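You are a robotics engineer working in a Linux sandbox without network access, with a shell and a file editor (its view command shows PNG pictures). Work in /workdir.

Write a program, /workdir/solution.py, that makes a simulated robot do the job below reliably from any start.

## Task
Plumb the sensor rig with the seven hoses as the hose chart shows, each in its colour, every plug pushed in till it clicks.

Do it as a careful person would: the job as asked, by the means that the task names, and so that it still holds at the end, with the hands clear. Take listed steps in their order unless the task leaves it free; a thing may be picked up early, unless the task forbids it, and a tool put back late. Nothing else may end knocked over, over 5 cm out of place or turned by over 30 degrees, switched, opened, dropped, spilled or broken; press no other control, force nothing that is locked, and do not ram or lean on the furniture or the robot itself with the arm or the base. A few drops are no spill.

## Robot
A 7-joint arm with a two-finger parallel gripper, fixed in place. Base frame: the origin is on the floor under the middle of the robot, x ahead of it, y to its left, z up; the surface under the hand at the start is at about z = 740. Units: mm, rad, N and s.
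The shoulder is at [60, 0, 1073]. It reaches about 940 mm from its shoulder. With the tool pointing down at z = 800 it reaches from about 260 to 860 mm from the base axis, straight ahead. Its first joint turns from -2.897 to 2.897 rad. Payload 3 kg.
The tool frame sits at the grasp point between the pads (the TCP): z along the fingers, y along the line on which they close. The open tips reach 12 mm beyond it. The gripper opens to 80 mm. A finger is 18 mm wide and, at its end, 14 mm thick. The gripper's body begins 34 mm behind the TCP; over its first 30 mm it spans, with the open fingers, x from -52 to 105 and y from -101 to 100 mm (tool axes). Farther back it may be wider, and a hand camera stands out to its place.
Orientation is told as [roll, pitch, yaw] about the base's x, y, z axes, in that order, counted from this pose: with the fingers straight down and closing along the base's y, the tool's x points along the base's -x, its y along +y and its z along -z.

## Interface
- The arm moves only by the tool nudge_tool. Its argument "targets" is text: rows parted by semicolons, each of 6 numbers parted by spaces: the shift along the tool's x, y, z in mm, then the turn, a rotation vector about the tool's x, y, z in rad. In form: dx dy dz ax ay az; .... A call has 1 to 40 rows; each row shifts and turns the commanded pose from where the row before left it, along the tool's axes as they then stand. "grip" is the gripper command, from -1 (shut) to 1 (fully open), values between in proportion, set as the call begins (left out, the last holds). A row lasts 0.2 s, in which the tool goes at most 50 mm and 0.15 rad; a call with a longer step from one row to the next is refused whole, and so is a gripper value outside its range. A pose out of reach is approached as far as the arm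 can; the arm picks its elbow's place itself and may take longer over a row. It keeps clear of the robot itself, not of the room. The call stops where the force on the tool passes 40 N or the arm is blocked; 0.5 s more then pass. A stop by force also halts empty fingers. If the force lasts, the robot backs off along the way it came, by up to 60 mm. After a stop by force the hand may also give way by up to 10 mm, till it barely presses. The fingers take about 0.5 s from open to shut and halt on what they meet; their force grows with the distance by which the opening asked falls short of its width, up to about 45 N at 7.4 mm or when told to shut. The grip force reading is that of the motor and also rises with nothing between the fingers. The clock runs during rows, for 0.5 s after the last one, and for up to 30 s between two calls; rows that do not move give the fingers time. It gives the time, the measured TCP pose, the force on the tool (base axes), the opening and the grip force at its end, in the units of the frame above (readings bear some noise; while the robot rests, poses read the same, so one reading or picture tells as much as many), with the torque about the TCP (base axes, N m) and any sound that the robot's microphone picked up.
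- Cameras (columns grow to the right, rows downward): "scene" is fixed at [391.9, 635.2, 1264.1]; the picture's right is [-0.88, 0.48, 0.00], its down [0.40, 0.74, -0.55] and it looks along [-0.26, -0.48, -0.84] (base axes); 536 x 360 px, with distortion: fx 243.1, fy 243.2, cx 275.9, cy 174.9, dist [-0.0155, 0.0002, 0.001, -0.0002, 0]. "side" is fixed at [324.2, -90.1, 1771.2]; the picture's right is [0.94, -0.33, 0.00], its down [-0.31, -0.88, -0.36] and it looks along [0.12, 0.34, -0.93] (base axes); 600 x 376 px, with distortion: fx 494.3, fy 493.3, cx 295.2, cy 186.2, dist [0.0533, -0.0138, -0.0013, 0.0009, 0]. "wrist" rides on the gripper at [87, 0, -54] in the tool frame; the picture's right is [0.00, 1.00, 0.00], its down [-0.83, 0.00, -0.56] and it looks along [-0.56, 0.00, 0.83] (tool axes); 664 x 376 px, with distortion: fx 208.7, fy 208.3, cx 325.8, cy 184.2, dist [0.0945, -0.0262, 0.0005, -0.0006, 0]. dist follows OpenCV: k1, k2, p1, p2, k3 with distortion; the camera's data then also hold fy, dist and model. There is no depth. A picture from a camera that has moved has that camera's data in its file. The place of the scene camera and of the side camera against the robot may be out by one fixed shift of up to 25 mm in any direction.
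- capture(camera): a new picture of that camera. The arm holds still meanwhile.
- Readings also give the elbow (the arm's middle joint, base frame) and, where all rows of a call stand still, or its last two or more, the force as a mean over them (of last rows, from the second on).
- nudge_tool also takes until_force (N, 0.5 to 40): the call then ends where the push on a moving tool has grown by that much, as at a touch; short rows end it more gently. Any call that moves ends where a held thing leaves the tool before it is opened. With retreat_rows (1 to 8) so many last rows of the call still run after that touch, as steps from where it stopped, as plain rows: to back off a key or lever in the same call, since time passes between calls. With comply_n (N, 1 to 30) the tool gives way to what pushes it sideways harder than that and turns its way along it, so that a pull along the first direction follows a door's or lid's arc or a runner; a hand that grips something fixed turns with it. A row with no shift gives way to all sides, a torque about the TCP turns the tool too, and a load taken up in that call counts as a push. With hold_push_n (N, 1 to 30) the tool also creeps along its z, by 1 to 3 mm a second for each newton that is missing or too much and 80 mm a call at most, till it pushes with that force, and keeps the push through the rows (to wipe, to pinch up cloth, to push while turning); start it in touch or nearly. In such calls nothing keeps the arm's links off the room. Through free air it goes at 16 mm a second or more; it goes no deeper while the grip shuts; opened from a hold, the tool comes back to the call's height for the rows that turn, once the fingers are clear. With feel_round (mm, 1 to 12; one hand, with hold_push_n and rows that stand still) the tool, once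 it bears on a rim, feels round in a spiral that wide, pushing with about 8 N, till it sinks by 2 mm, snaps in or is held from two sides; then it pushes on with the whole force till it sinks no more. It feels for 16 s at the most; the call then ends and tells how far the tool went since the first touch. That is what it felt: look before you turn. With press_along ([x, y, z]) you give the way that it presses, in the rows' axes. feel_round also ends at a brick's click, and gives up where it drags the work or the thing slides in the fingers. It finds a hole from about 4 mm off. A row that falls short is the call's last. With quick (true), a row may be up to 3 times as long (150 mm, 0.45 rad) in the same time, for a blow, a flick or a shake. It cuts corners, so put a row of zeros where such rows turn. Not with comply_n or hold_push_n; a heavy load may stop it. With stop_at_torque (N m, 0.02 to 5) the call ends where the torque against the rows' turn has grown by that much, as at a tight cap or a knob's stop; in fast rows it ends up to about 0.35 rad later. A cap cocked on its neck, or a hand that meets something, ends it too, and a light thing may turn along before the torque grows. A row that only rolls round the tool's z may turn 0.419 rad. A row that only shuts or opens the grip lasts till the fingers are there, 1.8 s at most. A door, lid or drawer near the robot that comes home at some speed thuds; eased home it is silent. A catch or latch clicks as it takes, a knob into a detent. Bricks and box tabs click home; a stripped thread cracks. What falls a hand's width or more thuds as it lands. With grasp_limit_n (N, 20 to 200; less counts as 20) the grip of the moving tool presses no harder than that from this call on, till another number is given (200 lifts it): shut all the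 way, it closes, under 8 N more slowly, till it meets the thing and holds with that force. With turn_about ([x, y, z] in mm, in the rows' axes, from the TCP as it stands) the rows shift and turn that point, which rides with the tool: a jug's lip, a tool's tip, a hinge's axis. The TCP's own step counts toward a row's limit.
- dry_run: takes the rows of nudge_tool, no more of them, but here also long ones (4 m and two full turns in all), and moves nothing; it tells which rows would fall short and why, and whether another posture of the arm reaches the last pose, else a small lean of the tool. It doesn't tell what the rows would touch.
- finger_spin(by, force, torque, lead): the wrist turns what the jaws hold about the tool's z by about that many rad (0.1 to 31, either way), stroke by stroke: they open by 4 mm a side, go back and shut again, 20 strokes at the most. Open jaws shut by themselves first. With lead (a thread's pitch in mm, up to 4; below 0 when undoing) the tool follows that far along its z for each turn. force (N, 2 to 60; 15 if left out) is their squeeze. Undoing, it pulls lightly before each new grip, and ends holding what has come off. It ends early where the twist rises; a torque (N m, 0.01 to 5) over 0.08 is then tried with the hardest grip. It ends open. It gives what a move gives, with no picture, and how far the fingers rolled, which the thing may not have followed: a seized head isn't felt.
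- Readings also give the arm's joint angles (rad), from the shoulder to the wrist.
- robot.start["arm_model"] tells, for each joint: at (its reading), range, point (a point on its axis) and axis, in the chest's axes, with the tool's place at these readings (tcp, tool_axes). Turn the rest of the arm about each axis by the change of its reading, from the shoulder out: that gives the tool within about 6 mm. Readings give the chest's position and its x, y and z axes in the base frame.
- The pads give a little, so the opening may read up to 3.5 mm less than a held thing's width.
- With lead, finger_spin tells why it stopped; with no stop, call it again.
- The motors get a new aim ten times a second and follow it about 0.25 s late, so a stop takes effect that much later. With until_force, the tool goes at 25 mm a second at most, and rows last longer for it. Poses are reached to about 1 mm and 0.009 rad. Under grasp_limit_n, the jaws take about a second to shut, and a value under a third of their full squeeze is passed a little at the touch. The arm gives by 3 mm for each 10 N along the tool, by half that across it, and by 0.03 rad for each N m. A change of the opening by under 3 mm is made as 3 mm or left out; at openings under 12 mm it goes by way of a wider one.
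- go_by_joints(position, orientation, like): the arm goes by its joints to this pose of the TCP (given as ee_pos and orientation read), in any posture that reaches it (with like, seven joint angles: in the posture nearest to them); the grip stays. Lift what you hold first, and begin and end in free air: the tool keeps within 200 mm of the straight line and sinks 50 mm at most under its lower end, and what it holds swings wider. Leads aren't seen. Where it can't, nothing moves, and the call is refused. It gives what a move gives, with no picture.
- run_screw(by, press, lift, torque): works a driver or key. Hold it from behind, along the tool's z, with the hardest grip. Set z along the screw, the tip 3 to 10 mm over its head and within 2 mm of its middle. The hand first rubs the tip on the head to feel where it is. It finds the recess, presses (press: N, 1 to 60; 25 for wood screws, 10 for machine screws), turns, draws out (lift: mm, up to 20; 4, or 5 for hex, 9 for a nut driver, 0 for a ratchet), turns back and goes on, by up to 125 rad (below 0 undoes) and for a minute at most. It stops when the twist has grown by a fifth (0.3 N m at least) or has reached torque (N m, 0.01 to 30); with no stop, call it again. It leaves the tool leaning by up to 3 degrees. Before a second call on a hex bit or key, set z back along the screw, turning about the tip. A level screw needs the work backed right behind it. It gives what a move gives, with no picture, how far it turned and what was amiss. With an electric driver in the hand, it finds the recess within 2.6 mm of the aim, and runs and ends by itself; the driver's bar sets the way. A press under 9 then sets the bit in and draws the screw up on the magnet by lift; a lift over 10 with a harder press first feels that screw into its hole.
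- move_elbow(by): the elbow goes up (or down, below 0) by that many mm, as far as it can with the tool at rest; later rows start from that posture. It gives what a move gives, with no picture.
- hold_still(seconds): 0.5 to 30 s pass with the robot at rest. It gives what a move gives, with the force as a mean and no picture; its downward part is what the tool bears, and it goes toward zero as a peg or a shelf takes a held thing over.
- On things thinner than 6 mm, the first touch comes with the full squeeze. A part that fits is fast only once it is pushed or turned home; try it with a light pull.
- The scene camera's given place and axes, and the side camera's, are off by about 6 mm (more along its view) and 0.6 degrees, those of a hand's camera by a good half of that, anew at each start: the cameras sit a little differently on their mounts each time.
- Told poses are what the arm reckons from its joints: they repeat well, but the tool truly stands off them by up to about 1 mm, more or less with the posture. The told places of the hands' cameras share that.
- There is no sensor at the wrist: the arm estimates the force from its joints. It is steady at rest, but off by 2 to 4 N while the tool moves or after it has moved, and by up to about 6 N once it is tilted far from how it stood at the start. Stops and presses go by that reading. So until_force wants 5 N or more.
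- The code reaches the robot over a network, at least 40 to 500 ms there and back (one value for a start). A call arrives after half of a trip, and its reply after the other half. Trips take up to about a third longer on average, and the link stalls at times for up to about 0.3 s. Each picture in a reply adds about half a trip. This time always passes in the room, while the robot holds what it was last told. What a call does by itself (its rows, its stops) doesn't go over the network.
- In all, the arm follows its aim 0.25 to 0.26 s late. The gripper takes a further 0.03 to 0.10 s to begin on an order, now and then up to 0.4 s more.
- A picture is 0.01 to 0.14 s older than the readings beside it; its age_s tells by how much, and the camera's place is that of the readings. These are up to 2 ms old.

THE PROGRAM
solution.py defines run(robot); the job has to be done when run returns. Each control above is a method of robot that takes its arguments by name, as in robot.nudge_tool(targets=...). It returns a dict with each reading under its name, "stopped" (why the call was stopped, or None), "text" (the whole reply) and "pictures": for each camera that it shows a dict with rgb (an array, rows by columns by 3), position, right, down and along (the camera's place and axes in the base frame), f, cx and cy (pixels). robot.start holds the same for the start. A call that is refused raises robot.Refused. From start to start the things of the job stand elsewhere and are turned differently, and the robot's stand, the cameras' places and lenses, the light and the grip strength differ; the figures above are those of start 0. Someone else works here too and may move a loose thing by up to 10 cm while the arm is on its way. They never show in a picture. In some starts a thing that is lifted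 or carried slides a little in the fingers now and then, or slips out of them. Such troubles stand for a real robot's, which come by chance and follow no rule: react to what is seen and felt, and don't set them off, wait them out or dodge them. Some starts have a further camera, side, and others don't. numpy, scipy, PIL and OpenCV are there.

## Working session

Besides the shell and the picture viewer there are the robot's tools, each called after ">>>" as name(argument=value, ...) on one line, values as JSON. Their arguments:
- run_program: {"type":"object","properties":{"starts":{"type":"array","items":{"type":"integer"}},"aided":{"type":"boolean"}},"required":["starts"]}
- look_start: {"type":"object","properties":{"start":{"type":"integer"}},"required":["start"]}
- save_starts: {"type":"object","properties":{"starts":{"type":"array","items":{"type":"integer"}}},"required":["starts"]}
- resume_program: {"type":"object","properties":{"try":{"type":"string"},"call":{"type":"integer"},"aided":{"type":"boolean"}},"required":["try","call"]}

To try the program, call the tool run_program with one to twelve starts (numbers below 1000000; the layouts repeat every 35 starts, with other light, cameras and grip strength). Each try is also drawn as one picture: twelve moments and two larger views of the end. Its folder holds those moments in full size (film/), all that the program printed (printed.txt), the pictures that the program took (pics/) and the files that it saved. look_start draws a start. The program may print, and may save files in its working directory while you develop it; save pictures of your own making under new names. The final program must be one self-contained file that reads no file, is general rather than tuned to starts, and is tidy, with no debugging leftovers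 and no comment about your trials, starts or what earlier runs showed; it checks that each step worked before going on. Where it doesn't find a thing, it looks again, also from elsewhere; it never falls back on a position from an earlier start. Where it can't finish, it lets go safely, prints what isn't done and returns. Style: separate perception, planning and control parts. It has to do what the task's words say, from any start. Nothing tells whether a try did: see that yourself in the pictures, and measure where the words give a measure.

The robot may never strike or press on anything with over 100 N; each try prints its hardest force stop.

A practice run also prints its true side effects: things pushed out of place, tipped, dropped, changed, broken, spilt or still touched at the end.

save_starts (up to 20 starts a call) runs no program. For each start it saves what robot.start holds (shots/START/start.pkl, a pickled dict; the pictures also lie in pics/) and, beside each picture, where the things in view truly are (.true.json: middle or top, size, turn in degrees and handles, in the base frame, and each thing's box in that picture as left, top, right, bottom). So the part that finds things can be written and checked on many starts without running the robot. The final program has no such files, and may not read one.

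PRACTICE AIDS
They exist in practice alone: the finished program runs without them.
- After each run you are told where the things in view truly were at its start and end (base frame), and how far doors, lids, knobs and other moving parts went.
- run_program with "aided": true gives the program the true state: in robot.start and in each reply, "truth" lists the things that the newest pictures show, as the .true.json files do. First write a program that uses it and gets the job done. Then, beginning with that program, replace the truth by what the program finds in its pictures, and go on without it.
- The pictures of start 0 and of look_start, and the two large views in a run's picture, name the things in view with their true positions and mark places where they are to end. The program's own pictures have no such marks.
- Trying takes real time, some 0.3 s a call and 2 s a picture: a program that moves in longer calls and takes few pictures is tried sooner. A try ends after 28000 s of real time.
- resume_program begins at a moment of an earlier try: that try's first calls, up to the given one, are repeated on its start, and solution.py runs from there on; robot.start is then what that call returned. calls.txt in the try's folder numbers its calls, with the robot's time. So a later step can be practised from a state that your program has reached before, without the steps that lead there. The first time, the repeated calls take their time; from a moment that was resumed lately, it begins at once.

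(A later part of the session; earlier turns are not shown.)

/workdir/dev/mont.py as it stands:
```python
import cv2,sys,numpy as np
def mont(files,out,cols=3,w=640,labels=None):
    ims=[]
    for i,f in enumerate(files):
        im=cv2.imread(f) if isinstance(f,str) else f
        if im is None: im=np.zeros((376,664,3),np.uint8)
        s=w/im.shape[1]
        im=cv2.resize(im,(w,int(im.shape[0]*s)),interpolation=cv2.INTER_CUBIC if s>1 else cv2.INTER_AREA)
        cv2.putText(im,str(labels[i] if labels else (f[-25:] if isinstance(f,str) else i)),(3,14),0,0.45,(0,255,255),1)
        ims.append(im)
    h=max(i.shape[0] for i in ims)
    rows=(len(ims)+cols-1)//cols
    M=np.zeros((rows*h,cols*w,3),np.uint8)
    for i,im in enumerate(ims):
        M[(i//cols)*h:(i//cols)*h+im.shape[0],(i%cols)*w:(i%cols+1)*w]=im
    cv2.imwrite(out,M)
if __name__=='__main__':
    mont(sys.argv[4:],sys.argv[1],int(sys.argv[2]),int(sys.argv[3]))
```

```bash
cd /workdir; sed -n 1,330p src/e_job.py
```

```text
CLOSE_LOOKS = ((-20, -40), (70, 40))
WIDE_LOOKS = ((-70, -40), (40, 50), (150, -40))
HOLE_SEARCH = ((0, 0), (0, 1.8), (0, -1.8), (-2, 0), (2, 0), (0, 3.6), (0, -3.6))
OVER_TURN = 0.6         # the pads spring back by about so much after they have been made to slip
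# Steps of a push as (force in N, rocking in degrees): in the hold that turned the plug, and in a firm one.
FIRST_PUSH = ((24, 0), (24, 1), (25, 1), (25, 2), (25, 0))
FIRM_PUSH = ((26, 0), (30, 0), (32, 0), (30, 1), (30, 1), (30, 2.5), (30, 2), (30, 3.5), (30, 2.5), (32, 0))
GIVE = 0.45             # of the arm along the tool, in mm for each N
SETBACKS = 20


class Plumber:
    """Carries out the job, one plug at a time."""

    def __init__(self, robot):
        self.arm = Arm(robot)
        self.eye = Eye(self.arm)
        self.rig = None
        self.mats = None
        self.seated = set()
        self.lying = {colour: [] for colour, _ in CHART}
        self.tried = []
        self.expected = {}
        self.hose = ""
        self.holding = None
        self.taken = None
        self.laid = None
        self.stuck = set()
        self.setbacks = 0

    @property
    def anchor(self):
        """The place of the port that already holds one end of the hose in work."""
        return next((self.rig.port(name) for name in self.hose if name in self.seated), None)

    # ---- finding things ----

    def locate_rig(self):
        """Find the rig roughly, then measure it from all round; gives the views."""
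        score, rig = max((find_rig(View(picture)) for picture in self.arm.robot.start["pictures"].values()),
                         key=lambda found: found[0])
        for bearing in deg([0, 45, -45, 20, -20]):
            if score > 8:
                break
            score, rig = find_rig(self.eye.look_from(viewing(560 * level(bearing) + UP * BENCH_Z, bearing + np.pi, deg(-20), 420)))
        if rig is None:
            raise Trouble("the rig was not found")
        middle = rig.to_base((20, -65, 55))
        self.arm.grip(OPENING)
        views = [self.eye.look_from(*[viewing(middle, rig.yaw + deg(heading + offset), deg(tilt), distance)
                                      for offset in (0, 20, -20, 45, -45)])
                 for heading, tilt, distance in ((100, -30, 270), (180, -10, 230), (265, 10, 260), (265, -35, 230))]
        self.calibrate(views, rig)
        self.eye.gains = colour_gains(views, self.rig)
        return views

    def calibrate(self, views, rig):
        """Measure the rig's pose and the camera's mounting together."""
        self.rig, self.eye.error, agreeing = fit_rig(views, rig, np.zeros(6), free_camera=True)
        if agreeing < 20:
            raise Trouble("the rig's ports were not made out")

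    def survey(self):
        """Find the rig, and the hoses on both of its sides; the far-flung views also sharpen the calibration."""
        round_rig = self.locate_rig()
        left, right = self.rig.to_base([(0, 200, MAT), (0, -320, MAT)])
        over_left, over_right = (self.eye.look_over(centre, WIDE_LOOKS) for centre in (left, right))
        self.calibrate(round_rig + over_left + over_right, self.rig)
        self.spot(over_left, ("red", "yellow", "blue", "green"), left, 230)
        self.spot(over_right, ("white",), right, 230)
        self.mats = Mats(self.rig, self.loose())

    def spot(self, views, colours, centre, reach, on_rig=False):
        """Renew what is known about the loose plugs around a point."""
        for colour in colours:
            found = [plug for plug in loose_plugs(views, colour, self.rig, centre, reach, on_rig)
                     if all(np.linalg.norm(plug.centre - self.rig.port(name) - UP * BARREL_HALF) > 13 for name in self.seated)]
            elsewhere = [plug for plug in self.lying[colour] if np.abs(plug.centre - centre)[:2].max() > reach
                         and all(np.linalg.norm(plug.centre - other.centre) > 12 for other in found)]
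            self.lying[colour] = found + elsewhere

    def loose(self, but=()):
        return [plug for plugs in self.lying.values() for plug in plugs if not any(plug is other for other in but)]

    def obstacles(self, but=()):
        return Obstacles(self.rig, self.seated, self.loose(but), self.mats)

    def hose_ends(self, colour, plug):
        """The known plugs of the hose that a plug belongs to."""
        return [other for other in self.lying[colour]
                if colour != "white" or np.linalg.norm(other.centre - plug.centre) < 45]

    def ways_in(self, hold):
        obstacles = self.obstacles()
        return {name: insertions(self.rig.port(name), hold, obstacles) for name in self.hose}

    def cost_of_starting(self, colour, plug, ways_in):
        """How hard it is to take a new hose by this plug and to lay out its other end."""
        grasps = plan_grasps(plug, self.obstacles(but=[plug]))
        ends = self.hose_ends(colour, plug)
        laying = plan_lay_out(self.rig, ways_in, plug, curl_of(plug, ends), self.mats, self.obstacles(ends), self.loose(ends))[0]
        failures = sum(np.linalg.norm(plug.centre - place) < 15 for place in self.tried)
        return (grasps[0][0] if grasps else 500) + laying + 150 * failures + 0.03 * np.linalg.norm(plug.centre[:2])

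    def choose_plug(self, colour):
        """The known plug to take next: the free end of the hose in work, or one of a new hose."""
        plugs, anchor = self.lying[colour], self.anchor
        expected = self.expected.get(self.hose, anchor)
        supplied = [plug for plug in plugs if has_twin(plug, plugs, self.rig)]
        if expected is None:
            ways_in = self.ways_in(lying_hold(deg(45)))
            return min(supplied or plugs, key=lambda plug: self.cost_of_starting(colour, plug, ways_in), default=None)
        if colour == "white" and anchor is not None:
            plugs = [plug for plug in plugs if not has_twin(plug, plugs, self.rig) and facing_rig(plug, self.rig) < 0.7]
        if anchor is not None:
            plugs = [plug for plug in plugs if np.linalg.norm(plug.centre - anchor) < 340]
        return min(plugs, default=None, key=lambda plug: np.linalg.norm(plug.centre - expected)
                   + 150 * sum(np.linalg.norm(plug.centre - place) < 15 for place in self.tried))

    def find_plug(self, colour):
        """Look for the next plug where it should be, then farther round; gives it with the views of it."""
        first = self.expected.get(self.hose)
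        if first is None and self.lying[colour]:
            first = getattr(self.choose_plug(colour), "centre", None)
        places = [(first, 130, 0.0, False)] if first is not None else []
        sides = (230, -340) if first is not None and self.rig.to_rig(first)[1] > -60 else (-340, 230)
        places += [(self.rig.to_base((10, y, MAT)), 200, deg(turn), y == -60)
                   for turn in (0, 70) for y in (sides[0], -60, sides[1])]
        for centre, reach, turn, on_rig in places:
            views = self.eye.look_over(centre, WIDE_LOOKS if reach > 150 else CLOSE_LOOKS, turn)
            self.spot(views, [colour], centre, reach, on_rig)
            plug = self.choose_plug(colour)
            if plug and np.abs(plug.centre - centre)[:2].max() < reach + 20:
                return plug, views
        raise Trouble("no loose %s plug was found" % colour)

    def empty_ports(self):
        return [name for name in PORTS if name not in self.seated]

    def track_rig(self, views, least_shift):
        """Follow the rig if the views show that it has been shifted; tells whether it was."""
        empty = self.empty_ports()
        rig, _, agreeing = fit_rig(views, self.rig, self.eye.error, False, empty)
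        needed = min(3, len(empty))
        if agreeing < needed and len(empty) > 3:
            score, guess = find_rig(views[0])
            if score > 7:
                guess.origin[2] = self.rig.origin[2]
                rig, _, agreeing = fit_rig(views, guess, self.eye.error, False, empty)
                agreeing -= 2
        shift = np.linalg.norm([rig.port(name) - self.rig.port(name) for name in PORTS], axis=1).max()
        if agreeing < needed or shift < least_shift:
            return False
        self.rig = rig
        return True

    def inspect(self):
        """Look over the rig: a port whose hole shows holds no plug. After a pop, look till one is found."""
        for turn in deg([0, 70, -70]):
            views = self.eye.look_over(self.rig.to_base((20, -65, 55)), WIDE_LOOKS, turn)
            self.track_rig(views, 3)
            emptied = {name for name in self.seated
                       if any(match_port(view, self.rig.port(name), 4.0)[0] > 0.89 for view in views)}
            self.seated -= emptied
            if emptied or not self.arm.popped:
                break
        self.arm.popped = False

    # ---- handling a plug ----

    def plan_grasp(self, plug, obstacles):
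        for _, pose, hold in plan_grasps(plug, obstacles)[:12]:
            if self.arm.reaches(*self.arm.over(pose), pose):
                return pose, hold
        raise Trouble("the plug cannot be reached")

    def approach(self, colour, plug, views):
        """Come to hover over a plug, measuring it from its side and from above; gives (plug, grasp, hold)."""
        arm, obstacles = self.arm, self.obstacles(but=[plug])
        as_supplied = has_twin(plug, self.lying[colour], self.rig)
        for _ in range(3):
            pose, hold = self.plan_grasp(plug, obstacles)
            aside = next((look for look in side_looks(pose, obstacles) if arm.reaches(*arm.over(look), look)),
                         pose.shifted(UP * 110))
            arm.move(*arm.over(aside), aside, grip=OPENING / 40 - 1, grasp_limit_n=200)
            arm.raise_elbow()
            beside = self.eye.look()
            arm.move(pose.at_height(aside.position[2]), pose.shifted(UP * 38 - 6 * level(pose.heading)), speed=100)
            above = self.eye.look()
            seen = measure_plug([beside, above], views, colour, plug, self.rig, as_supplied)
            if outline_match([above], colour, seen, 1.2) < 0.35 or hose_behind([beside, above], colour, seen) < 0.25:
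                raise Trouble("the plug is no longer where it was")
            turned = abs(wrap(heading_of(seen.axis) - heading_of(plug.axis)))
            if np.linalg.norm(seen.centre - plug.centre) < 10 and turned < deg(16):
                return (seen, *grasp(seen, hold.lean, wrap(pose.heading - heading_of(plug.axis))))
            plug = seen
        raise Trouble("the plug was not made out")

    def sweep_clear(self, plug):
        """With one finger standing on a mat, brush the plug away from the mat's edge; gives the shift."""
        arm, left = self.arm, level(self.arm.pose.heading + np.pi / 2)
        away = 26 * max(left, -left, key=lambda way: self.mats.outside(plug.centre + 20 * way))
        arm.shift(UP * 2)
        arm.feel(arm.pose.shifted(away), speed=25)
        return away

    def lower_fingers(self, plug, pose):
        """Lower the open fingers round a plug, taking their height from the ground beside it."""
        arm, gap = self.arm, ground_gap(plug, pose)
        grounded = pose.position[2] - gap
        if arm.feel(pose.shifted(UP * 30), pose.shifted(UP * 12), speed=25, force=10):
            raise Trouble("something lies over the plug")
        for turn in range(3):
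            if turn == 2 and plug.centre[2] < self.rig.origin[2] + BARREL_RADIUS + MAT / 2:
                pose = pose.shifted(self.sweep_clear(plug))
            if not arm.feel(pose.at_height(grounded - 5), speed=12):
                arm.move(pose, speed=25)
                return
            if arm.pose.position[2] < grounded + 4:
                break
        arm.shift(UP * np.clip(pose.position[2] + 3 - arm.pose.position[2], 1, max(1, gap)))

    def pick(self, colour, known, views):
        """Take a lying plug by its barrel; gives the plug as it lay."""
        arm = self.arm
        self.tried.append(known.centre)
        plug, pose, hold = self.approach(colour, known, views)
        self.lying[colour] = [other for other in self.lying[colour] if other is not known]
        self.expected[self.hose] = plug.centre
        self.lower_fingers(plug, pose)
        for tries_left in (2, 1, 0):
            arm.grip(0)
            if not 10 < arm.width < 13.5:
                arm.grip(OPENING)
                raise Trouble("the grasp missed the barrel")
            score, seen = fit_held([self.eye.look()], hold)
            slide = (seen.centre - hold.centre) @ hold.axis if score > 0.15 else 0.0
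            if not tries_left or not 2 < abs(slide) < 12:
                break
            arm.grip(OPENING)
            arm.shift(*[slide * unit(plug.axis * [1, 1, 0]) / 2] * 2)
        self.tried.pop()
        self.holding = hold
        return plug

    def lift(self, *poses):
        """Raise a hose slowly, so that a snag shows before it pulls on the rig."""
        arm = self.arm
        for way in (poses, poses[-1:]):
            if arm.force[2] < -12:
                break
            if not arm.feel(*way, speed=25, force=10):
                return
        raise Trouble("the hose is snagged")

    def check_hold(self):
        if self.arm.width < 9:
            raise Trouble("the plug has slipped out")

    def lay_out(self, insertion, far_plug, lay_clear):
        """Lift the hose till it hangs, and lay its far plug down on the way to the port."""
        arm, end = self.arm, insertion.at_post.at_height(TRAVEL_Z - 15)
        inward = -far_plug.axis
        above = Pose(far_plug.centre - 30 * inward, heading_of(inward), deg(-30)).at_height(HANGING_Z)
        if near_wrist_stop(above):
            above = replace(above, heading=end.heading)
        lifted = arm.pose.at_height(HANGING_Z)
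        self.lift(lifted if lay_clear else lifted.at_height(CROSSING_Z))
        self.check_hold()
        sides = [self.rig.to_rig(pose.position)[1] for pose in (lifted, above)]
        crossing = [replace(pose, position=self.rig.to_base((-30, side, 0))).at_height(CROSSING_Z)
                    for pose, side in zip((lifted, above), np.clip(sides, -280, 180))]
        arm.move(*(crossing if sides[0] * sides[1] < 0 else []), above.shifted(UP * 20), speed=170)
        self.expected[self.hose] = far_plug.centre
        arm.raise_elbow()
        arm.shift(rest=4)
        self.check_hold()
        landed = above.shifted(UP * -55 + 15 * inward)
        toppled = replace(above.shifted(UP * -125 + 100 * inward), tilt=0.0)
        arm.move(above, landed, toppled, end, speed=100)

    def carry(self, goal, anchor):
        """Swing the free plug round the plugged end of its hose, which trails behind the hand, to above a goal."""
        arm, here, end = self.arm, self.arm.pose, over_the_hoses(goal, self.holding, anchor)
        outset, target = ((pose.position - anchor) * [1, 1, 0] for pose in (here, end))
        turn = unwound(end) - arm.wound_heading
        swing = turn + wrap(heading_of(target) - heading_of(outset) - turn)
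        first, last = (min(140, np.linalg.norm(way)) for way in (outset, target))
        way = [Pose(anchor + radius * level(heading_of(outset) + part * swing), here.heading + part * turn,
                    here.tilt + part * (end.tilt - here.tilt)).at_height(TRAVEL_Z + rise)
               for part, radius, rise in ((0.0, first, 10), (0.25, 80, 70), (0.5, 60, 90), (0.75, 70, 90), (1.0, last, 80))]
        self.lift(here.shifted(UP * 30 - 10 * unit(outset)), way[0])
        self.check_hold()
        arm.move(*way[1:], end, speed=160)

    def set_down(self):
        """Lay the held plug on a handy spot and let go."""
        arm, hold, anchor = self.arm, self.holding, self.anchor
        place = plan_set_down(self.taken, anchor, self.mats, self.obstacles(), self.loose())
        pose = Pose.placing(hold.centre, place.centre, heading_of(place.axis), -np.clip(hold.lean, deg(-15), deg(40)))
        if anchor is None:
            self.lift(arm.pose.at_height(max(TRAVEL_Z + 60, arm.pose.position[2])))
            arm.move(pose.at_height(arm.pose.position[2]), speed=160)
        else:
            self.carry(pose, anchor)
        arm.raise_elbow()
        arm.move(pose.shifted(UP * 40), speed=100)
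        arm.feel(pose.shifted(UP * -MAT), speed=20)
        arm.grip(OPENING)
        self.holding, self.expected[self.hose] = None, place.centre
        arm.withdraw()

    # ---- plugging in ----

    def plan_insertion(self, name, hold, trailing, curl=None, shunned=None):
        """The best way into a port with the hose trailing towards a heading; with `curl`, to a loose far plug."""
        def total(option):
            cost, heading = option[0], option[1].home.heading
            if shunned is not None and abs(wrap(heading - shunned)) < deg(35):
                cost += 30
            return cost + (0.2 * abs(off_line(heading, trailing)) if curl is None else dragging(heading, trailing, curl))

        for _, insertion in sorted(insertions(self.rig.port(name), hold, self.obstacles()), key=total)[:25]:
            if self.arm.reaches(*self.arm.over(insertion.at_post), insertion.home):
                return insertion
        raise Trouble("port %s cannot be reached" % name)

    def sight(self, name, facing):
```

```bash
cd /workdir; sed -n 330,620p src/e_job.py; cat src/x_log.py
```

```text
    def sight(self, name, facing):
        """Come down over a port, looking at it and at the held plug; gives the port's place."""
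        arm, port, views = self.arm, self.rig.port(name), []
        for height in (45, 19):
            arm.move(Pose.placing(self.holding.ball, port + UP * height, *facing), speed=80)
            self.check_hold()
            views.append(self.eye.look())
        score, hold = fit_held(views, self.holding)
        if score > 0.15:
            self.holding = hold
        if not self.holding.sound:
            raise Trouble("the plug has slid in the fingers")
        sightings = [match_port(view, port, 8.0) for view in reversed(views)]
        return next((seen for score, seen in sightings if score > 0.7), port)

    def turn_upright(self, port, facing):
        """Press the slanted tip against the port's post till the plug hangs straight down."""
        arm, ahead = self.arm, level(facing[0])
        insertion = Insertion.into(port, self.holding, *facing)
        arm.move(insertion.at_post.shifted(UP * 14), speed=40)
        for back in (0, 5, 10):
            low = insertion.at_post.shifted(-back * ahead)
            if not arm.feel(low, speed=10) or arm.pose.position[2] < low.position[2] + 2:
                break
            arm.move(low.at_height(arm.pose.position[2] + 5).shifted(-5 * ahead), speed=20)
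        else:
            raise Trouble("there is no room beside the port")
        goal = insertion.turned.position + OVER_TURN * ahead
        arm.shift(*[(goal + 1.2 * ahead - arm.aim) / 10] * 10, until_force=20)
        for _ in range(2):
            short = (goal - arm.pose.position) @ ahead
            if 0.4 < short < 4:
                arm.shift(short * ahead)
        past = (arm.pose.position - insertion.turned.position) @ ahead
        upright = self.holding.upright(facing[1])
        self.holding = upright.turned_to(upright.ball - arm.axes.T @ ahead * past)
        arm.shift(-2 * ahead, UP * 5, UP * 5)

    def touch(self, point, facing, above, below):
        """Lower the plug's tip onto a point; gives how far it sank below it, None if it met nothing."""
        arm, pose = self.arm, Pose.placing(self.holding.ball, point + UP * BALL, *facing)
        start = pose.shifted(UP * above)
        arm.move(arm.pose.at_height(max(start.position[2], arm.pose.position[2] + 2)), start, speed=25)
        arm.move(start)
        unloaded = arm.force[2]
        if arm.feel(pose.shifted(UP * -below), speed=5, force=6) or arm.force[2] > unloaded + 4:
            return pose.position[2] - arm.pose.position[2]
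        return None

    def find_hole(self, port, facing):
        """Feel the top of the port's rim, then dab round its middle till the tip sinks into the hole."""
        ahead, left = level(facing[0]), level(facing[0] + np.pi / 2)
        rim = self.touch(port - 5.5 * ahead, facing, 5, 6)
        for forward, sideways in HOLE_SEARCH if rim is not None else ():
            depth = self.touch(port + forward * ahead + sideways * left - rim * UP, facing, 2.5, 6)
            if depth is None:
                break
            if depth > 0.9:
                return
        raise Trouble("the port's hole was not found")

    def lag(self, target, ahead):
        """How far the hand is short of where the plug would point at a target if it were upright."""
        return (target - self.arm.pose.position - self.arm.axes @ self.holding.ball) @ ahead

    def stand_over(self, port, ahead):
        """With the tip in the hole and a light grip, shift the hand so that the plug turns upright between the pads."""
        arm, lag = self.arm, self.lag(port, ahead)
        way = np.sign(lag) * ahead
        arm.shift(rest=1, grip=-1, grasp_limit_n=20)
        arm.shift(*[(abs(lag) + 1) * way / 10] * 10, until_force=22)
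        arm.shift(np.clip(self.lag(port, way), 0, 2.5) * way)
        arm.shift(-0.8 * way, rest=1, grip=-1, grasp_limit_n=200)

    def push(self, port, facing, steps, keep_lean):
        """Push the plug down till it clicks, rocking it a little and easing forces from the side; then let up."""
        arm, across = self.arm, np.array([level(facing[0]), level(facing[0] + np.pi / 2)])
        lowest = Pose.placing(self.holding.centre, port + UP * (BARREL_HALF - 6), *facing).position[2]
        leaning, eased = np.zeros(3), np.zeros(2)
        arm.shift(*[UP * -1.4] * 4)
        for turn, (force, angle) in enumerate(steps):
            if arm.clicked or arm.pose.position[2] < lowest:
                break
            errors = 0.2 * across @ arm.force
            if keep_lean:
                errors[0] = 0.7 * self.lag(port + OVER_TURN * across[0], across[0])
            ease = (eased + (errors - errors.clip(-0.25, 0.25)).clip(-0.7, 0.7)).clip(-3.5, 3.5) - eased
            down = np.clip(0.35 * (force - arm.force[2]), 0, 3.5)
            wanted = deg(angle) * level(facing[0] + turn * np.pi / 2)
            if not arm.rock(wanted - leaning, port, ease @ across - UP * down):
                break
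            leaning, eased = wanted, eased + ease
        arm.rock(-leaning, port, UP * GIVE * max(0.0, arm.force[2] - 2))

    def regrip(self, port, facing):
        """Let the plug stand in its port and take it again, well inside the pads."""
        arm, left = self.arm, level(facing[0] + np.pi / 2)
        arm.grip(18)
        aside = np.clip((arm.pose.position - port) @ left, -3, 3) * left
        self.holding = firm_hold(facing[1])
        arm.move(Pose.placing(self.holding.centre, port + aside + UP * (BARREL_HALF + 2), *facing), speed=15)
        arm.grip(0)
        self.check_hold()

    def draw_out(self, port):
        """Work the held plug out of its port; if the rig comes up with it instead, set that back and tell so."""
        arm, start = self.arm, self.arm.pose
        for turn in range(10):
            arm.rock(deg(3 if turn % 4 in (0, 3) else -3) * level(start.heading), port, UP * 3)
            if turn % 2 and arm.pose.position[2] > start.position[2] + 11:
                break
        if arm.force[2] > -7:
            return True
        arm.shift(*[(start.position - arm.aim) / 12] * 12)
        return False

    def push_home(self, name, port, facing):
        """Push the plug in till it clicks, with a fresh hold each time that it sticks."""
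        arm, ahead = self.arm, level(facing[0])
        self.holding = self.holding.upright(facing[1])
        arm.clicked = False
        if abs(self.lag(port, ahead)) > 2.5:
            self.stand_over(port, ahead)
        self.push(port, facing, FIRST_PUSH, keep_lean=True)
        for tries_left in (3, 2, 1, 0):
            if arm.clicked:
                return
            self.regrip(port, facing)
            if tries_left == 1 and self.draw_out(port):
                raise Trouble("the plug did not click home")
            self.push(port, facing, FIRM_PUSH, keep_lean=False)
        if not arm.clicked:
            self.stuck.add(name)

    def seat(self, name, facing):
        """Bring the held plug from high over a port home into it."""
        try:
            port = self.sight(name, facing)
            self.turn_upright(port, facing)
            self.find_hole(port, facing)
            self.push_home(name, port, facing)
        except Trouble:
            self.arm.shift(*[UP * 3] * 6, until_force=12)
            raise

    def insert(self, name, insertion):
        """Plug the held end into a port.

        Rising for a second go sheds any hose that was in the way; a third go comes from another side.
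        """
        arm = self.arm
        for goes_left in (2, 1, 0):
            self.check_hold()
            arm.raise_elbow()
            if self.track_rig([self.eye.look()], 6) or not goes_left:
                heading = insertion.home.heading
                insertion = self.plan_insertion(name, self.holding, heading + np.pi, shunned=None if goes_left else heading)
                arm.move(over_the_hoses(insertion.at_post, self.holding, self.anchor), speed=60)
            try:
                self.seat(name, (insertion.home.heading, insertion.home.tilt))
                break
            except Trouble:
                if not goes_left or not self.holding.sound or arm.width < 9:
                    raise
                self.lift(over_the_hoses(arm.pose, self.holding, self.anchor))
        self.seated.add(name)
        self.holding = None
        arm.grip(22)
        arm.withdraw()

    def unplug(self, name):
        """Take hold of a seated plug and pull it out."""
        arm, port = self.arm, self.rig.port(name)
        self.seated.discard(name)
        try:
            pose = self.plan_insertion(name, firm_hold(deg(20)), heading_of(self.expected.get(self.hose, port) - port)).firm
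        finally:
            self.seated.add(name)
        arm.move(*arm.over(pose), grip=OPENING / 40 - 1, grasp_limit_n=200)
        arm.raise_elbow()
        if arm.feel(pose, speed=25, force=9):
            raise Trouble("the plug in port %s cannot be reached" % name)
        arm.grip(0)
        self.check_hold()
        self.holding, self.taken, arm.clicked = firm_hold(pose.tilt), Plug(port, level(pose.heading)), False
        if not self.draw_out(port):
            self.push(port, (pose.heading, pose.tilt), FIRM_PUSH, keep_lean=False)
            self.holding = None
            raise Trouble("the plug in port %s did not come out" % name)
        self.check_hold()
        arm.popped = False
        self.seated.discard(name)
        self.stuck.discard(name)

    # ---- the job ----

    def plug_first_end(self, curl, shunned=()):
        """With a free hose in hand, lay out its far end away from shunned places and plug in the held one."""
        _, name, self.laid = plan_lay_out(self.rig, self.ways_in(self.holding), self.taken, curl, self.mats,
                                          self.obstacles(), self.loose() + list(shunned))
        insertion = self.plan_insertion(name, self.holding, heading_of(self.laid.axis), curl)
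        self.lay_out(insertion, self.laid, lay_clear=curl != 0)
        self.insert(name, insertion)

    def plug_next(self, colour):
        """Plug in one more end of the hose in work."""
        anchor = self.anchor
        self.arm.unfold()
        plug = self.taken = self.pick(colour, *self.find_plug(colour))
        if anchor is None:
            ends = self.hose_ends(colour, plug)
            self.lying[colour] = [other for other in self.lying[colour] if not any(other is end for end in ends)]
        if self.holding.lean < LEAST_LEAN or abs(plug.axis[2]) > np.sin(deg(35)):
            self.set_down()
        elif anchor is None:
            self.plug_first_end(curl_of(plug, ends))
        else:
            name = next(name for name in self.hose if name not in self.seated)
            insertion = self.plan_insertion(name, self.holding, heading_of(anchor - self.rig.port(name)))
            self.carry(insertion.at_post, anchor)
            self.insert(name, insertion)

    def start_over(self, colour):
        """The free end of the hose in work cannot be had: unplug the hose and lay it out anew."""
        if colour != "white":
            self.lying[colour] = []
        self.unplug(next(name for name in self.hose if name in self.seated))
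        self.tried = []
        self.plug_first_end(0, [self.laid] if self.laid else [])

    def let_go(self):
        """Lay down whatever is held, and raise the hand."""
        arm = self.arm
        try:
            if self.holding and arm.width > 5:
                self.set_down()
        except Trouble as trouble:
            print("putting down:", trouble)
            over_rig = self.rig.floor(ring(arm.pose.position, 60)).max() > self.rig.origin[2]
            lowest = TRAVEL_Z - 40 if over_rig else self.rig.origin[2] + 45
            arm.feel(arm.pose.at_height(min(arm.pose.position[2], lowest)), speed=25)
        self.holding = None
        arm.grip(OPENING)
        arm.withdraw()

    def plumb(self, colour, ports):
        """Plug in both ends of a hose, with a few tries to spare."""
        self.hose, self.tried, self.laid = ports, [], None
        doubtful, misses = False, 0
        for _ in range(10):
            try:
                if doubtful:
                    self.arm.unfold()
                if doubtful or self.arm.popped:
                    self.inspect()
                if self.seated.issuperset(ports) or self.setbacks > SETBACKS:
                    return
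                if misses >= 3 and self.anchor is not None:
                    misses = 0
                    self.start_over(colour)
                else:
                    self.plug_next(colour)
                doubtful, misses = False, 0
            except Trouble as trouble:
                print("%s hose %s-%s: %s" % (colour, *ports, trouble))
                doubtful, misses = True, misses + (self.holding is None)
                self.setbacks += 1
                self.let_go()

    def work(self):
        self.survey()
        for _ in range(3):
            for colour, ports in CHART:
                self.plumb(colour, ports)
            self.inspect()
            if self.seated.issuperset(PORTS) or self.setbacks > SETBACKS:
                break
        self.arm.unfold()


def run(robot):
    plumber = Plumber(robot)
    try:
        plumber.work()
    except (Trouble, robot.Refused) as trouble:
        print("giving up:", trouble)
        plumber.arm.grip(OPENING)
    for colour, ports in CHART:
        if not (plumber.seated - plumber.stuck).issuperset(ports):
            print("not done: the %s hose from %s to %s" % (colour, *ports))


# ---- development log ----
import functools, traceback, pickle, time as _t
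_LOG=open('log.txt','w'); _S={'cap':3000}
np.set_printoptions(precision=1,suppress=True,linewidth=220)
def L(*a):
    _LOG.write('%6.1f '%_S['p'].arm.reading['time_s']+' '.join(str(x) for x in a)+'\n'); _LOG.flush()
def _f(x):
    p=_S['p']; r=p.rig
    if isinstance(x,Plug): return 'Plug(%s h%.0f r%.0f)'%(r.to_rig(x.centre).round().astype(int),np.degrees(wrap(heading_of(x.axis)-r.yaw))%360,np.degrees(np.arcsin(x.axis[2])))
    if isinstance(x,Pose): return 'Pose(%s h%.0f t%.0f)'%(r.to_rig(x.position).round().astype(int),np.degrees(x.heading-r.yaw)%360,np.degrees(x.tilt))
    if isinstance(x,Insertion): return 'Ins(%s)'%_f(x.at_post)
    if isinstance(x,Hold): return 'Hold(%s %.0f)'%(x.centre,np.degrees(x.lean))
    if isinstance(x,(list,tuple)): return '['+' '.join(_f(y) for y in x)+']'
    if isinstance(x,(View,Plumber,Obstacles,Mats,Rig,Arm,Eye)): return '.'
    if isinstance(x,float): return '%.2f'%x
    return str(x)
def _q():
    a=_S['p'].arm; return 'q %s skew %.2f'%(np.array(a.reading['joint angles']),a.skew)
def _truth(point):
    T=[t for t in _S['p'].arm.reading.get('truth') or [] if 'plug' in t['name']]
    return min(T,key=lambda t:np.linalg.norm(t['centre']-point),default=None)
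def _save(tag,a):
    p=_S['p']; enc=lambda x:(type(x).__name__,{k:enc(v) for k,v in vars(x).items()}) if isinstance(x,(Plug,Pose,Hold,Rig,Mats,Insertion)) else [enc(y) for y in x] if isinstance(x,list) else {k:enc(v) for k,v in x.items()} if isinstance(x,dict) else x
    st={k:enc(v) for k,v in vars(p).items() if k not in('arm','eye')}
    pickle.dump({'st':st,'error':p.eye.error,'gains':p.eye.gains,'aim':p.arm.aim,'args':enc(list(a))},open('state_%04d_%s.pkl'%(_S['n'],tag),'wb'))
def _wrap(owner,name,args=False,save=False):
    fn=owner[name] if isinstance(owner,dict) else getattr(owner,name)
    @functools.wraps(fn)
    def w(*a,**k):
        if save: _save(name,a[1:]); L('>>',name,_f(a[1:]),'call',_S['n'],_q())
        try: r=fn(*a,**k)
        except Trouble as e: L(name,'TROUBLE',e,_f(_S['p'].arm.pose)); raise
        if not save: L(name,_f(a) if args else '','->',_f(r))
        return r
    if isinstance(owner,dict): owner[name]=w
    else: setattr(owner,name,w)
for n in ('loose_plugs','plan_set_down'): _wrap(globals(),n)
for n in ('seat','pick','set_down','unplug','sweep_clear'): _wrap(Plumber,n)
for n in ('insert','plug_next','lay_out','carry'): _wrap(Plumber,n,True,True)
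_uf=Arm.unfold
def _unf(s):
    x=_q(); _uf(s); L('unfold',x,'>',_q(),s.reading['stopped'] or '')
Arm.unfold=_unf
_in=Plumber.inspect
def _insp(s):
    b=set(s.seated); _in(s); L('inspect lost',b-s.seated,'pic',_S['k'])
Plumber.inspect=_insp
_fl=Arm.feel
def _feel(s,*a,**k):
    r=_fl(s,*a,**k)
    if r and k.get('force',0)>=9: L('   caught',_f(s.pose),'F',s.force)
    return r
Arm.feel=_feel
_fh=fit_held
def fit_held(views,hold):
    r=_fh(views,hold); d=r[1].centre-hold.centre; _S['view']=views[-1]
    _S['held']='slide %.1f y %.1f score %.2f'%(d@hold.axis,d[1],r[0])
    if len(views)==1: L('held',_S['held'],'pic',_S['k'],_hand())
    if not r[1].sound: L('unsound',_S['held'],'pic',_S['k'])
    return r
def _hand():
    pose=_S['p'].arm.pose; t=_truth(pose.position)
    if not t or np.linalg.norm(t['centre']-pose.position)>40: return ''
    return 'hand %s lean %.0f'%(pose.to_tool(np.array(t['centre'])),t['tilt']*0+-np.degrees(pose.tilt)+abs(90-t['tilt']))
_mp=measure_plug
def measure_plug(close,distant,colour,guess,rig,sup):
    r=_mp(close,distant,colour,guess,rig,sup); t=_truth(r.centre); x=''
    if t and np.linalg.norm(t['centre']-r.centre)<20: x='true d %s rise %d'%(rig.axes.T@(t['centre']-r.centre),abs(90-t['tilt']))
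    else: t=None
    L('measure',_f(r),x,'side %.2f'%outline_match(close[:1],colour,r,1.2),'pic',_S['k'])
    pickle.dump((_S['k'],len(distant),colour,guess.centre,guess.axis,rig.origin,rig.yaw,_S['p'].eye.error,_S['p'].eye.gains,t),open('measure_%03d.pkl'%_S['k'],'wb'))
    return r
_sight=Plumber.sight
def _sg(s,name,facing):
    r=_sight(s,name,facing); P=s.rig.port(name); sc,seen=match_port(_S['view'],P,6.); _S['P']=P; _S['B']=tool_axes(facing[0],0)*[1,-1,-1]; _S['t']=[]
    L('sight',_S['held'],'port %.2f'%sc,(seen-P)@_S['B'],'pic',_S['k']); return r
Plumber.sight=_sg
def _state():
    p=_S['p']; pose=p.arm.pose; t=_truth(pose.position); B=_S['B']; x='ball %s'%((pose.to_base(p.holding.ball)-_S['P'])@B) if p.holding else ''
    if t and np.linalg.norm(t['centre']-pose.position)<40: x+=' true %s hand %s tilt %s'%((t['centre']-_S['P'])@B,pose.to_tool(np.array(t['centre'])),t['tilt'])
    return x+' F %s'%(p.arm.force@B)
_touch=Plumber.touch
def _tc(s,*a):
    r=_touch(s,*a); _S['t'].append('-' if r is None else '%.1f'%r); return r
Plumber.touch=_tc
def _after(name):
    fn=getattr(Plumber,name)
    def w(s,*a,**k):
        _S['quiet']=[]
        try: r=fn(s,*a,**k)
        except Trouble: L('  ',name,'failed',' '.join(_S['t']),_state()); _S['t']=[]; raise
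        finally: q=_S['quiet']; _S['quiet']=None
        L('  ',name,_f(s.arm.clicked if name=='push' else r),' '.join(_S['t']),_f(s.holding) if name=='turn_upright' else '',_state(),' '.join(q) if name=='push' else ''); _S['t']=[]; return r
    setattr(Plumber,name,w)
for n in ('turn_upright','find_hole','stand_over','push','regrip','draw_out'): _after(n)
_fp=Plumber.find_plug
def _find(s,colour):
    try: return _fp(s,colour)
    except Trouble: _where(s,colour); raise
def _where(s,colour): L('truth',[(s.rig.to_rig(np.array(t['centre'])).round().astype(int).tolist(),t['tilt']) for t in s.arm.reading.get('truth') or [] if 'plug' in t['name'] and colour in t['name']],'pic',_S['k'])
Plumber.find_plug=_find
_sc=Plumber.spot
def _scan(s,views,colours,*a):
    r=_sc(s,views,colours,*a)
    if s.anchor is not None and not s.choose_plug(colours[0]): _where(s,colours[0])
    return r
Plumber.spot=_scan
_cr=Plumber.track_rig
def _check(s,*a):
    o=s.rig; r=_cr(s,*a)
    if s.rig is not o: L('rig moved',s.rig.origin-o.origin,'%.2f'%np.degrees(s.rig.yaw-o.yaw))
    return r
Plumber.track_rig=_check
class _Cap(BaseException): pass
class _R:
    def __init__(s,r): s.r=r; s.start=r.start; s.Refused=r.Refused; _S.setdefault('n',0)
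    def __getattr__(s,n):
        fn=getattr(s.r,n)
        def w(**k):
            r=fn(**k); _S['n']+=1; p=_S['p']
            if n=='dry_run' and 'every row is in reach' not in r: L('   dry no',r['text'][:200].replace('\n',' '))
            if n=='move_elbow': x=_q(); p.arm.note(r); L('   elbow',x,'>',_q(),r['stopped'] or '')
            if n=='capture': _S['k']=_S.get('k',0)+1; L('   pic',_S['k'])
            if n=='nudge_tool':
                p.arm.reading=r
                if r['time_s']>_S['cap']: raise _Cap
                if _S.get('quiet') is not None: _S['quiet'].append('%.0f@%.0f'%(r['force'][2],r['ee_pos'][2]-_S['P'][2]))
                elif (r['stopped'] and 'as much as was asked' not in r['stopped']) or r.get('heard') or np.linalg.norm(r['force'])>12: L('     #%d'%_S['n'],_f(p.arm.pose) if p.rig else '','F',r['force'],r['grip_width'],r.get('heard',''),(r['stopped'] or '')[:110])
            return r
        return w
_init=Plumber.__init__
def _i(s,robot): _init(s,robot); _S['p']=s
Plumber.__init__=_i
_run=run
def run(robot):
    try: _run(_R(robot))
    except (Exception,_Cap): L(traceback.format_exc()); print(traceback.format_exc()[-100:])
    print('seated',''.join(sorted(_S['p'].seated)))
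```

```bash
cd /workdir; cat dev/lg.sh; cat dev/ed.py; cat dev/lib.py; sh dev/lg.sh 034_start42 0 520 230
```

```text
# lg.sh RUN from to [width]
awk -v a=${2:-0} -v b=${3:-99999} '$1+0>=a && $1+0<=b' /workdir/runs/$1/log.txt | grep -v "^ *[0-9.]*    pic" | sed 's/ -> / /; s/  */ /g; s/\[ /[/g' | cut -c1-${4:-190}
def sub(f,*pairs):
    f='/workdir/src/'+f; s=open(f).read()
    for a,b in zip(pairs[::2],pairs[1::2]):
        assert a in s,(f,a)
        s=s.replace(a,b)
    open(f,'w').write(s)
def cut(f,start,end,new):
    f='/workdir/src/'+f; s=open(f).read(); a=s.index(start); b=s.index(end,a) if end else len(s)
    open(f,'w').write(s[:a]+new+s[b:])
import sys,pickle,glob,json,time; sys.path.insert(0,'/workdir/dev')
for f in ('a_head','b_see','c_plan','d_arm','e_job'): exec(open('/workdir/src/%s.py'%f).read())
from mont import mont
def bgr(x): return np.ascontiguousarray(x[:,:,::-1])
_C=np.column_stack([[0,1,0],[-0.83,0,-0.56],[-0.56,0,0.83]]); _C=_C/np.linalg.norm(_C,axis=0)
def pic(run,n):
    f='/workdir/runs/%s/pics/%03d_wrist'%(run,n); p=json.load(open(f+'.json')); p['rgb']=bgr(cv2.imread(f+'.png')); return p
def pics(run): return sorted({0}|{int(f.split('/')[-1][:-10]) for f in glob.glob('/workdir/runs/%s/pics/*_wrist.png'%run)})
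def pose_of(p):
    T=np.column_stack([p[k] for k in ('right','down','along')])@_C.T
    return Pose(np.array(p['position'])-T@CAMERA,np.arctan2(T[0,1],-T[1,1]),np.arctan2(-T[2,0],-T[2,2]))
def calib(run):
    V=[View(pic(run,n)) for n in pics(run)[1:5]]; rig=max((find_rig(v) for v in V[:2]),key=lambda f:f[0])[1]
    rig,e,n=fit_rig(V,rig,np.zeros(6),True); return rig,e,colour_gains(V,rig)
np.set_printoptions(precision=1,suppress=True,linewidth=200)
def dec(x):
    if isinstance(x,tuple) and len(x)==2 and isinstance(x[0],str) and isinstance(x[1],dict):
        o=object.__new__(globals()[x[0]]); o.__dict__.update({k:dec(v) for k,v in x[1].items()}); return o
    if isinstance(x,list): return [dec(y) for y in x]
    if isinstance(x,dict): return {k:dec(v) for k,v in x.items()}
    return x
def state(run,call,tag): return dec(pickle.load(open('/workdir/runs/%s/state_%04d_%s.pkl'%(run,call,tag),'rb')))
 33.1 loose_plugs [Plug([1 198 14] h263 r-0) Plug([-37 202 14] h264 r-0)]
 33.1 loose_plugs [Plug([-108 211 14] h262 r-0) Plug([-71 207 14] h263 r-0)]
 33.1 loose_plugs [Plug([35 193 14] h263 r-0) Plug([72 189 14] h263 r-0)]
 33.1 loose_plugs [Plug([144 180 14] h263 r-0) Plug([106 184 14] h264 r-0)]
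 33.1 loose_plugs [Plug([60 -290 14] h89 r0) Plug([113 -290 14] h91 r0) Plug([-68 -291 14] h89 r0) Plug([-30 -291 14] h90 r0) Plug([22 -291 14] h91 r0) Plug([151 -290 14] h89 r0)]
 33.1 >> plug_next [white] call 31 q [0.1 0.9 -0.4 1. 0.3 1.4 -0.2] skew 0.22
 59.8 unfold q [0.1 0.9 -0.4 1. 0.3 1.4 -0.2] skew 0.22 > q [-0.1 -0.5 -0. 2.5 -0. 1.1 -0.8] skew 0.03 
 67.4 loose_plugs [Plug([112 -291 14] h90 r0) Plug([-30 -291 14] h88 r0) Plug([60 -291 14] h91 r0) Plug([-70 -292 6] h90 r0) Plug([150 -291 14] h89 r0) Plug([22 -291 14] h89 r0)]
 79.7 measure Plug([-30 -290 15] h91 r0) true d [-0.5 0.6 -0.8] rise 0 side 1.19 pic 14
 87.4 held slide -1.6 y 0.9 score 0.54 pic 15 hand [-2.8 -0.5 9.4] lean 45
 87.4 pick Plug([-30 -290 15] h91 r0)
 87.4 >> lay_out [Ins(Pose([90 -129 81] h339 t15)) Plug([-46 -293 14] h226 r0)] call 51 q [-0.2 0.9 0. 1.5 0.4 1.4 0.4] skew 0.01
 119.8 >> insert [G Ins(Pose([90 -129 81] h339 t15))] call 57 q [-0.2 0.5 0.6 1.9 -0.3 1.1 -3. ] skew 0.56
 121.1 elbow q [-0.2 0.5 0.6 1.9 -0.3 1.1 -3. ] skew 0.56 > q [-0.1 0.5 0.5 1.9 -0.2 1.1 -3. ] skew 0.42 
 124.7 sight slide -1.0 y -0.2 score 0.33 port 0.92 [-0.7 -0. 0. ] pic 18
 134.4 turn_upright None Hold([-6.7 -0.2 11.1] 77) ball [-10.8 -0.7 5.8] true [-10.1 -1.2 24.2] hand [-6.4 0.4 12. ] tilt 2 F [-0.8 -0.1 0.1] 
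 144.7 find_hole None 1.4 2.7 ball [-0.5 -0.2 -1.5] true [-0.3 -0.6 17.2] hand [-6.9 0.1 11.8] tilt 1 F [0.9 0.4 1.5] 
 150.5 push True ball [0.4 -0.3 -7.2] true [-0.3 -0.6 12.2] hand [-6.9 0.1 11.1] tilt 1 F [3.4 -1.2 -0.2] 10@26 15@25 17@21 -0@21
 150.5 seat None
 158.7 >> plug_next [white] call 80 q [-0.1 0.5 0.5 1.7 -0.2 1.3 -3. ] skew 0.42
 164.4 unfold q [-0.1 0.5 0.5 1.7 -0.2 1.3 -3. ] skew 0.42 > q [0.3 -0.5 0. 2.5 0. 1.1 -0.8] skew 0.03 
 170.3 loose_plugs [Plug([59 -229 14] h264 r-0) Plug([23 -291 14] h89 r0) Plug([113 -291 14] h89 r0) Plug([61 -291 14] h90 r0)]
 182.0 measure Plug([60 -230 12] h277 r-22) true d [0.3 -0.6 -0.5] rise 27 side 1.50 pic 22
 191.7 held slide -3.4 y -0.9 score 0.34 pic 23 hand [0.1 0.2 8.1] lean 20
 195.6 held slide -2.6 y -0.5 score 0.35 pic 24 hand [3. -0. 6.7] lean 19
 199.7 held slide -2.2 y -0.5 score 0.34 pic 25 hand [3.7 0.1 7.2] lean 19
 199.7 pick Plug([60 -230 12] h277 r-22)
 199.7 plan_set_down Plug([-38 -301 14] h229 r0)
 199.7 >> carry [Pose([-37 -300 23] h229 t-15) [627.1 188.6 798.8]] call 107 q [-0.3 0.7 0.4 1.9 -0.3 0.6 -2.1] skew 0.37
 229.4 set_down None
 229.4 >> plug_next [white] call 114 q [-0.3 0.2 0.3 2.1 -0.4 0.9 -1.3] skew 0.32
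 233.0 unfold q [-0.3 0.2 0.3 2.1 -0.4 0.9 -1.3] skew 0.32 > q [-0. -0.5 -0. 2.5 -0. 1.1 -0.8] skew 0.01 
 237.4 loose_plugs [Plug([14 -230 14] h259 r-0) Plug([23 -291 14] h88 r0) Plug([61 -290 14] h89 r0) Plug([113 -290 14] h90 r0) Plug([151 -290 14] h88 r0)]
 248.0 measure Plug([15 -230 13] h267 r-23) true d [-0.1 -1.1 -0.5] rise 32 side 1.49 pic 29
 257.6 held slide -4.2 y -0.5 score 0.31 pic 30 hand [0.8 0.3 6.6] lean 24
 261.8 held slide -1.2 y -0.5 score 0.39 pic 31 hand [4.4 -0.9 6.6] lean 24
 261.8 pick Plug([15 -230 13] h267 r-23)
 261.8 plan_set_down Plug([-38 -301 14] h229 r0)
 261.8 >> carry [Pose([-37 -300 23] h229 t-15) [627.1 188.6 798.8]] call 137 q [-0.4 0.7 0.4 2.1 -0.3 0.6 -2. ] skew 0.45
 275.2 elbow q [-0.4 0.2 0.4 2.1 -0.4 0.9 -1.3] skew 0.46 > q [-0.4 0.2 0.4 2.1 -0.4 0.9 -1.3] skew 0.46 
 293.0 set_down None
 293.0 >> plug_next [white] call 145 q [-0.4 0.2 0.4 2.1 -0.4 0.9 -1.3] skew 0.46
 296.6 unfold q [-0.4 0.2 0.4 2.1 -0.4 0.9 -1.3] skew 0.46 > q [-0. -0.5 -0. 2.5 -0. 1.1 -0.8] skew 0.01 
 301.1 loose_plugs [Plug([9 -228 14] h256 r-0) Plug([23 -290 14] h89 r0) Plug([61 -290 14] h90 r0) Plug([113 -290 14] h90 r0) Plug([151 -290 14] h89 r0)]
 311.8 measure Plug([9 -228 13] h266 r-22) true d [-0.7 -1.2 0.4] rise 34 side 1.50 pic 35
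 321.1 held slide -5.0 y -0.4 score 0.29 pic 36 hand [0.1 0.2 6.1] lean 26
 325.3 held slide -1.1 y -0.3 score 0.36 pic 37 hand [3.9 0.5 6.6] lean 26
 325.3 pick Plug([9 -228 13] h266 r-22)
 325.3 plan_set_down Plug([-38 -301 14] h229 r0)
 325.3 >> carry [Pose([-37 -300 23] h229 t-15) [627.1 188.6 798.8]] call 168 q [-0.4 0.7 0.4 2.1 -0.4 0.5 -2.1] skew 0.44
 327.3 caught Pose([9 -226 21] h275 t7) F [2.4 -2.3 -0.1]
 339.6 elbow q [-0.4 0.2 0.4 2.1 -0.4 0.9 -1.3] skew 0.46 > q [-0.4 0.2 0.4 2.1 -0.4 0.9 -1.3] skew 0.46 
 357.2 set_down None
 357.2 >> plug_next [white] call 177 q [-0.4 0.2 0.4 2.1 -0.4 0.9 -1.3] skew 0.46
 360.8 unfold q [-0.4 0.2 0.4 2.1 -0.4 0.9 -1.3] skew 0.46 > q [-0. -0.5 -0. 2.5 -0. 1.1 -0.8] skew 0.01 
 365.3 loose_plugs [Plug([5 -230 14] h257 r-0) Plug([24 -292 14] h89 r0) Plug([62 -291 14] h89 r0) Plug([114 -291 14] h90 r0) Plug([153 -291 14] h90 r0)]
 376.2 measure Plug([5 -230 13] h263 r-23) true d [-0.3 -0.6 -0.5] rise 32 side 1.50 pic 41
 386.0 held slide -4.9 y -0.4 score 0.29 pic 42 hand [1.5 -0.3 6.8] lean 24
 390.1 held slide -1.1 y -0.2 score 0.39 pic 43 hand [4.9 0.4 6.2] lean 24
 390.1 pick Plug([5 -230 13] h263 r-23)
 390.1 plan_set_down Plug([-38 -301 14] h229 r0)
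 390.1 >> carry [Pose([-37 -300 23] h229 t-15) [627.1 188.6 798.8]] call 200 q [-0.4 0.7 0.4 2.1 -0.3 0.5 -1.9] skew 0.45
 403.5 elbow q [-0.4 0.2 0.5 2.1 -0.4 0.9 -1.3] skew 0.47 > q [-0.4 0.2 0.5 2.1 -0.4 0.9 -1.3] skew 0.47 
 421.1 set_down None
 421.1 >> plug_next [white] call 208 q [-0.4 0.2 0.4 2.1 -0.4 0.9 -1.3] skew 0.47
 424.6 unfold q [-0.4 0.2 0.4 2.1 -0.4 0.9 -1.3] skew 0.47 > q [-0. -0.5 -0. 2.5 -0. 1.1 -0.8] skew 0.01 
 429.1 loose_plugs [Plug([-1 -233 14] h254 r-0) Plug([24 -292 14] h89 r0) Plug([62 -292 14] h87 r0) Plug([114 -292 14] h89 r0) Plug([153 -291 14] h89 r0)]
 438.9 measure Plug([-1 -232 13] h265 r-24) true d [-0.1 -1.2 -0.5] rise 32 side 1.50 pic 47
 448.6 held slide -4.4 y -0.3 score 0.35 pic 48 hand [0.1 -0.2 7.1] lean 23
 452.7 held slide -1.1 y -0.2 score 0.36 pic 49 hand [4.9 -0.3 6.2] lean 23
 452.7 pick Plug([-1 -232 13] h265 r-24)
 452.7 plan_set_down Plug([-38 -301 14] h229 r0)
 452.7 >> carry [Pose([-37 -300 23] h229 t-15) [627.1 188.6 798.8]] call 231 q [-0.5 0.7 0.5 2.1 -0.4 0.5 -1.9] skew 0.51
 466.1 elbow q [-0.5 0.2 0.5 2.1 -0.4 0.9 -1.3] skew 0.54 > q [-0.5 0.2 0.5 2.1 -0.4 0.9 -1.3] skew 0.54 
 472.1 #236 Pose([-36 -300 22] h229 t-15) F [0.3, 1.8, 0.3] 11.8 stopped in row 12: the force on the tool passed its limit at 40 N (the readings are from after the stop); the 
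 483.4 set_down None
 483.4 >> plug_next [white] call 239 q [-0.5 0.2 0.5 2.1 -0.5 0.9 -1.3] skew 0.54
 487.0 unfold q [-0.5 0.2 0.5 2.1 -0.5 0.9 -1.3] skew 0.54 > q [-0. -0.5 -0. 2.5 -0. 1.1 -0.8] skew 0.01 
 491.6 loose_plugs [Plug([24 -292 14] h89 r0) Plug([62 -291 14] h90 r0) Plug([114 -292 14] h89 r0) Plug([-11 -246 14] h248 r-0) Plug([153 -291 14] h89 r0)]
 501.4 measure Plug([-12 -245 19] h258 r-21) true d [-0. -1.1 -0.9] rise 23 side 1.43 pic 53
 510.7 held slide -4.9 y -0.4 score 0.33 pic 54 hand [0.6 0. 8.3] lean 18
 514.9 held slide 0.5 y -0.4 score 0.41 pic 55 hand [5.5 -0.2 7.8] lean 18
 514.9 pick Plug([-12 -245 19] h258 r-21)
 514.9 plan_set_down Plug([-38 -301 14] h229 r0)
 514.9 >> carry [Pose([-37 -300 23] h229 t-15) [627.1 188.6 798.8]] call 262 q [-0.4 0.6 0.4 2.1 -0.4 0.5 -1.8] skew 0.46
```

```bash
cd /workdir; grep -n "40 N\|passed" runs/034_start45/log.txt | cut -c1-300; python3 dev/sm.py 034_start45 | cut -c1-260
```

```text
68: 266.6      #149 Pose([   9 -286   22] h85 t-35) F [1.6, 1.2, -2.1] 26.6  stopped in row 8: the force on the tool passed its limit at 40 N (the readings are from after the stop); the c
034_start45
78 [98 -288 14] h86 p-4.3 p0.1 >G h138 t20 #60 |s0.6/0.41 k19 ut3 f1.0 1.1 OK7
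171 [142 -361 15] h286 p0.3 >F h138 t20 #106 |s-1.3/0.31 k27 ut1 f0.3 0.3 2.5 OK7
262 [8 -281 14] h85
   267 #149 Pose([9 -286 22] h85 t-35) F [1.6, 1.2, -2.1] 26.6 stopped in row 8: the force on the tool passed its limit at 40 N (the p-0.5 >H h138 t20 #158 |s-0.3/0.38 k35 ut3 f-0.5 2.4 OK7
352 [141 -422 13] h285 p-1.4 >V h118 t20 #206 |s-2.7/0.37 k43 ut2 f0.3 2.5 OK5
438 [90 213 14] h278 p-1.2 >A h128 t20 #254 |s-1.7/0.51 k51 u f1.2 0.5 2.0 OK7
540 [83 -365 15] h291 p-1.4 >4 h128 t20 #306 |s-2.0/0.56 k59 u f0.6 2.0 OK6
625 [-91 190 14] h277 p-1.6 >C h118 t20 #356 |s-2.7/0.60 k67 ut0 f0.4 2.6 NO7 t3 Rt1 OK9
738 [38 -340 17] h269 r-15(12) p-0.7 >2 h98 t20 #416 |s-2.3/0.54 k75 ut1 f-0.1 2.0 NO7 t4 Rt4 OK5
839 [-20 200 14] h277 p-1.4 >1 h278 t20 #477 |s-2.3/0.53 k83 ut4 f0.5 2.1 OK7
928 [-85 253 15] h109 p-0.7 >B h258 t20 #527 |s0.1/0.56 k91 ut8 f1.5 1.3 NO7 t7 Rt4 OK5
1028 [123 218 14] h277 p-0.9 >3 h278 t20 #587 |s-1.9/0.54 k99 u f0.5 2.9 OK4
1113 [-77 267 17] h86 p-2.4 p0.2 >D h268 t20 #636 |s1.4/0.59 k108 u f1.5 1.9 NO7 R OK10
1221 [-44 -276 16] h86 p-1.8 >P h228 t20 #701 |s-1.1/0.31 k116 ut6 f0.5 2.3 OK7
1315 [39 266 15] h107 p-1.2 >E h198 t20 #748 |s-0.3/0.44 p0.00 k124 ut5 f1.4 2.0 OK5
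```

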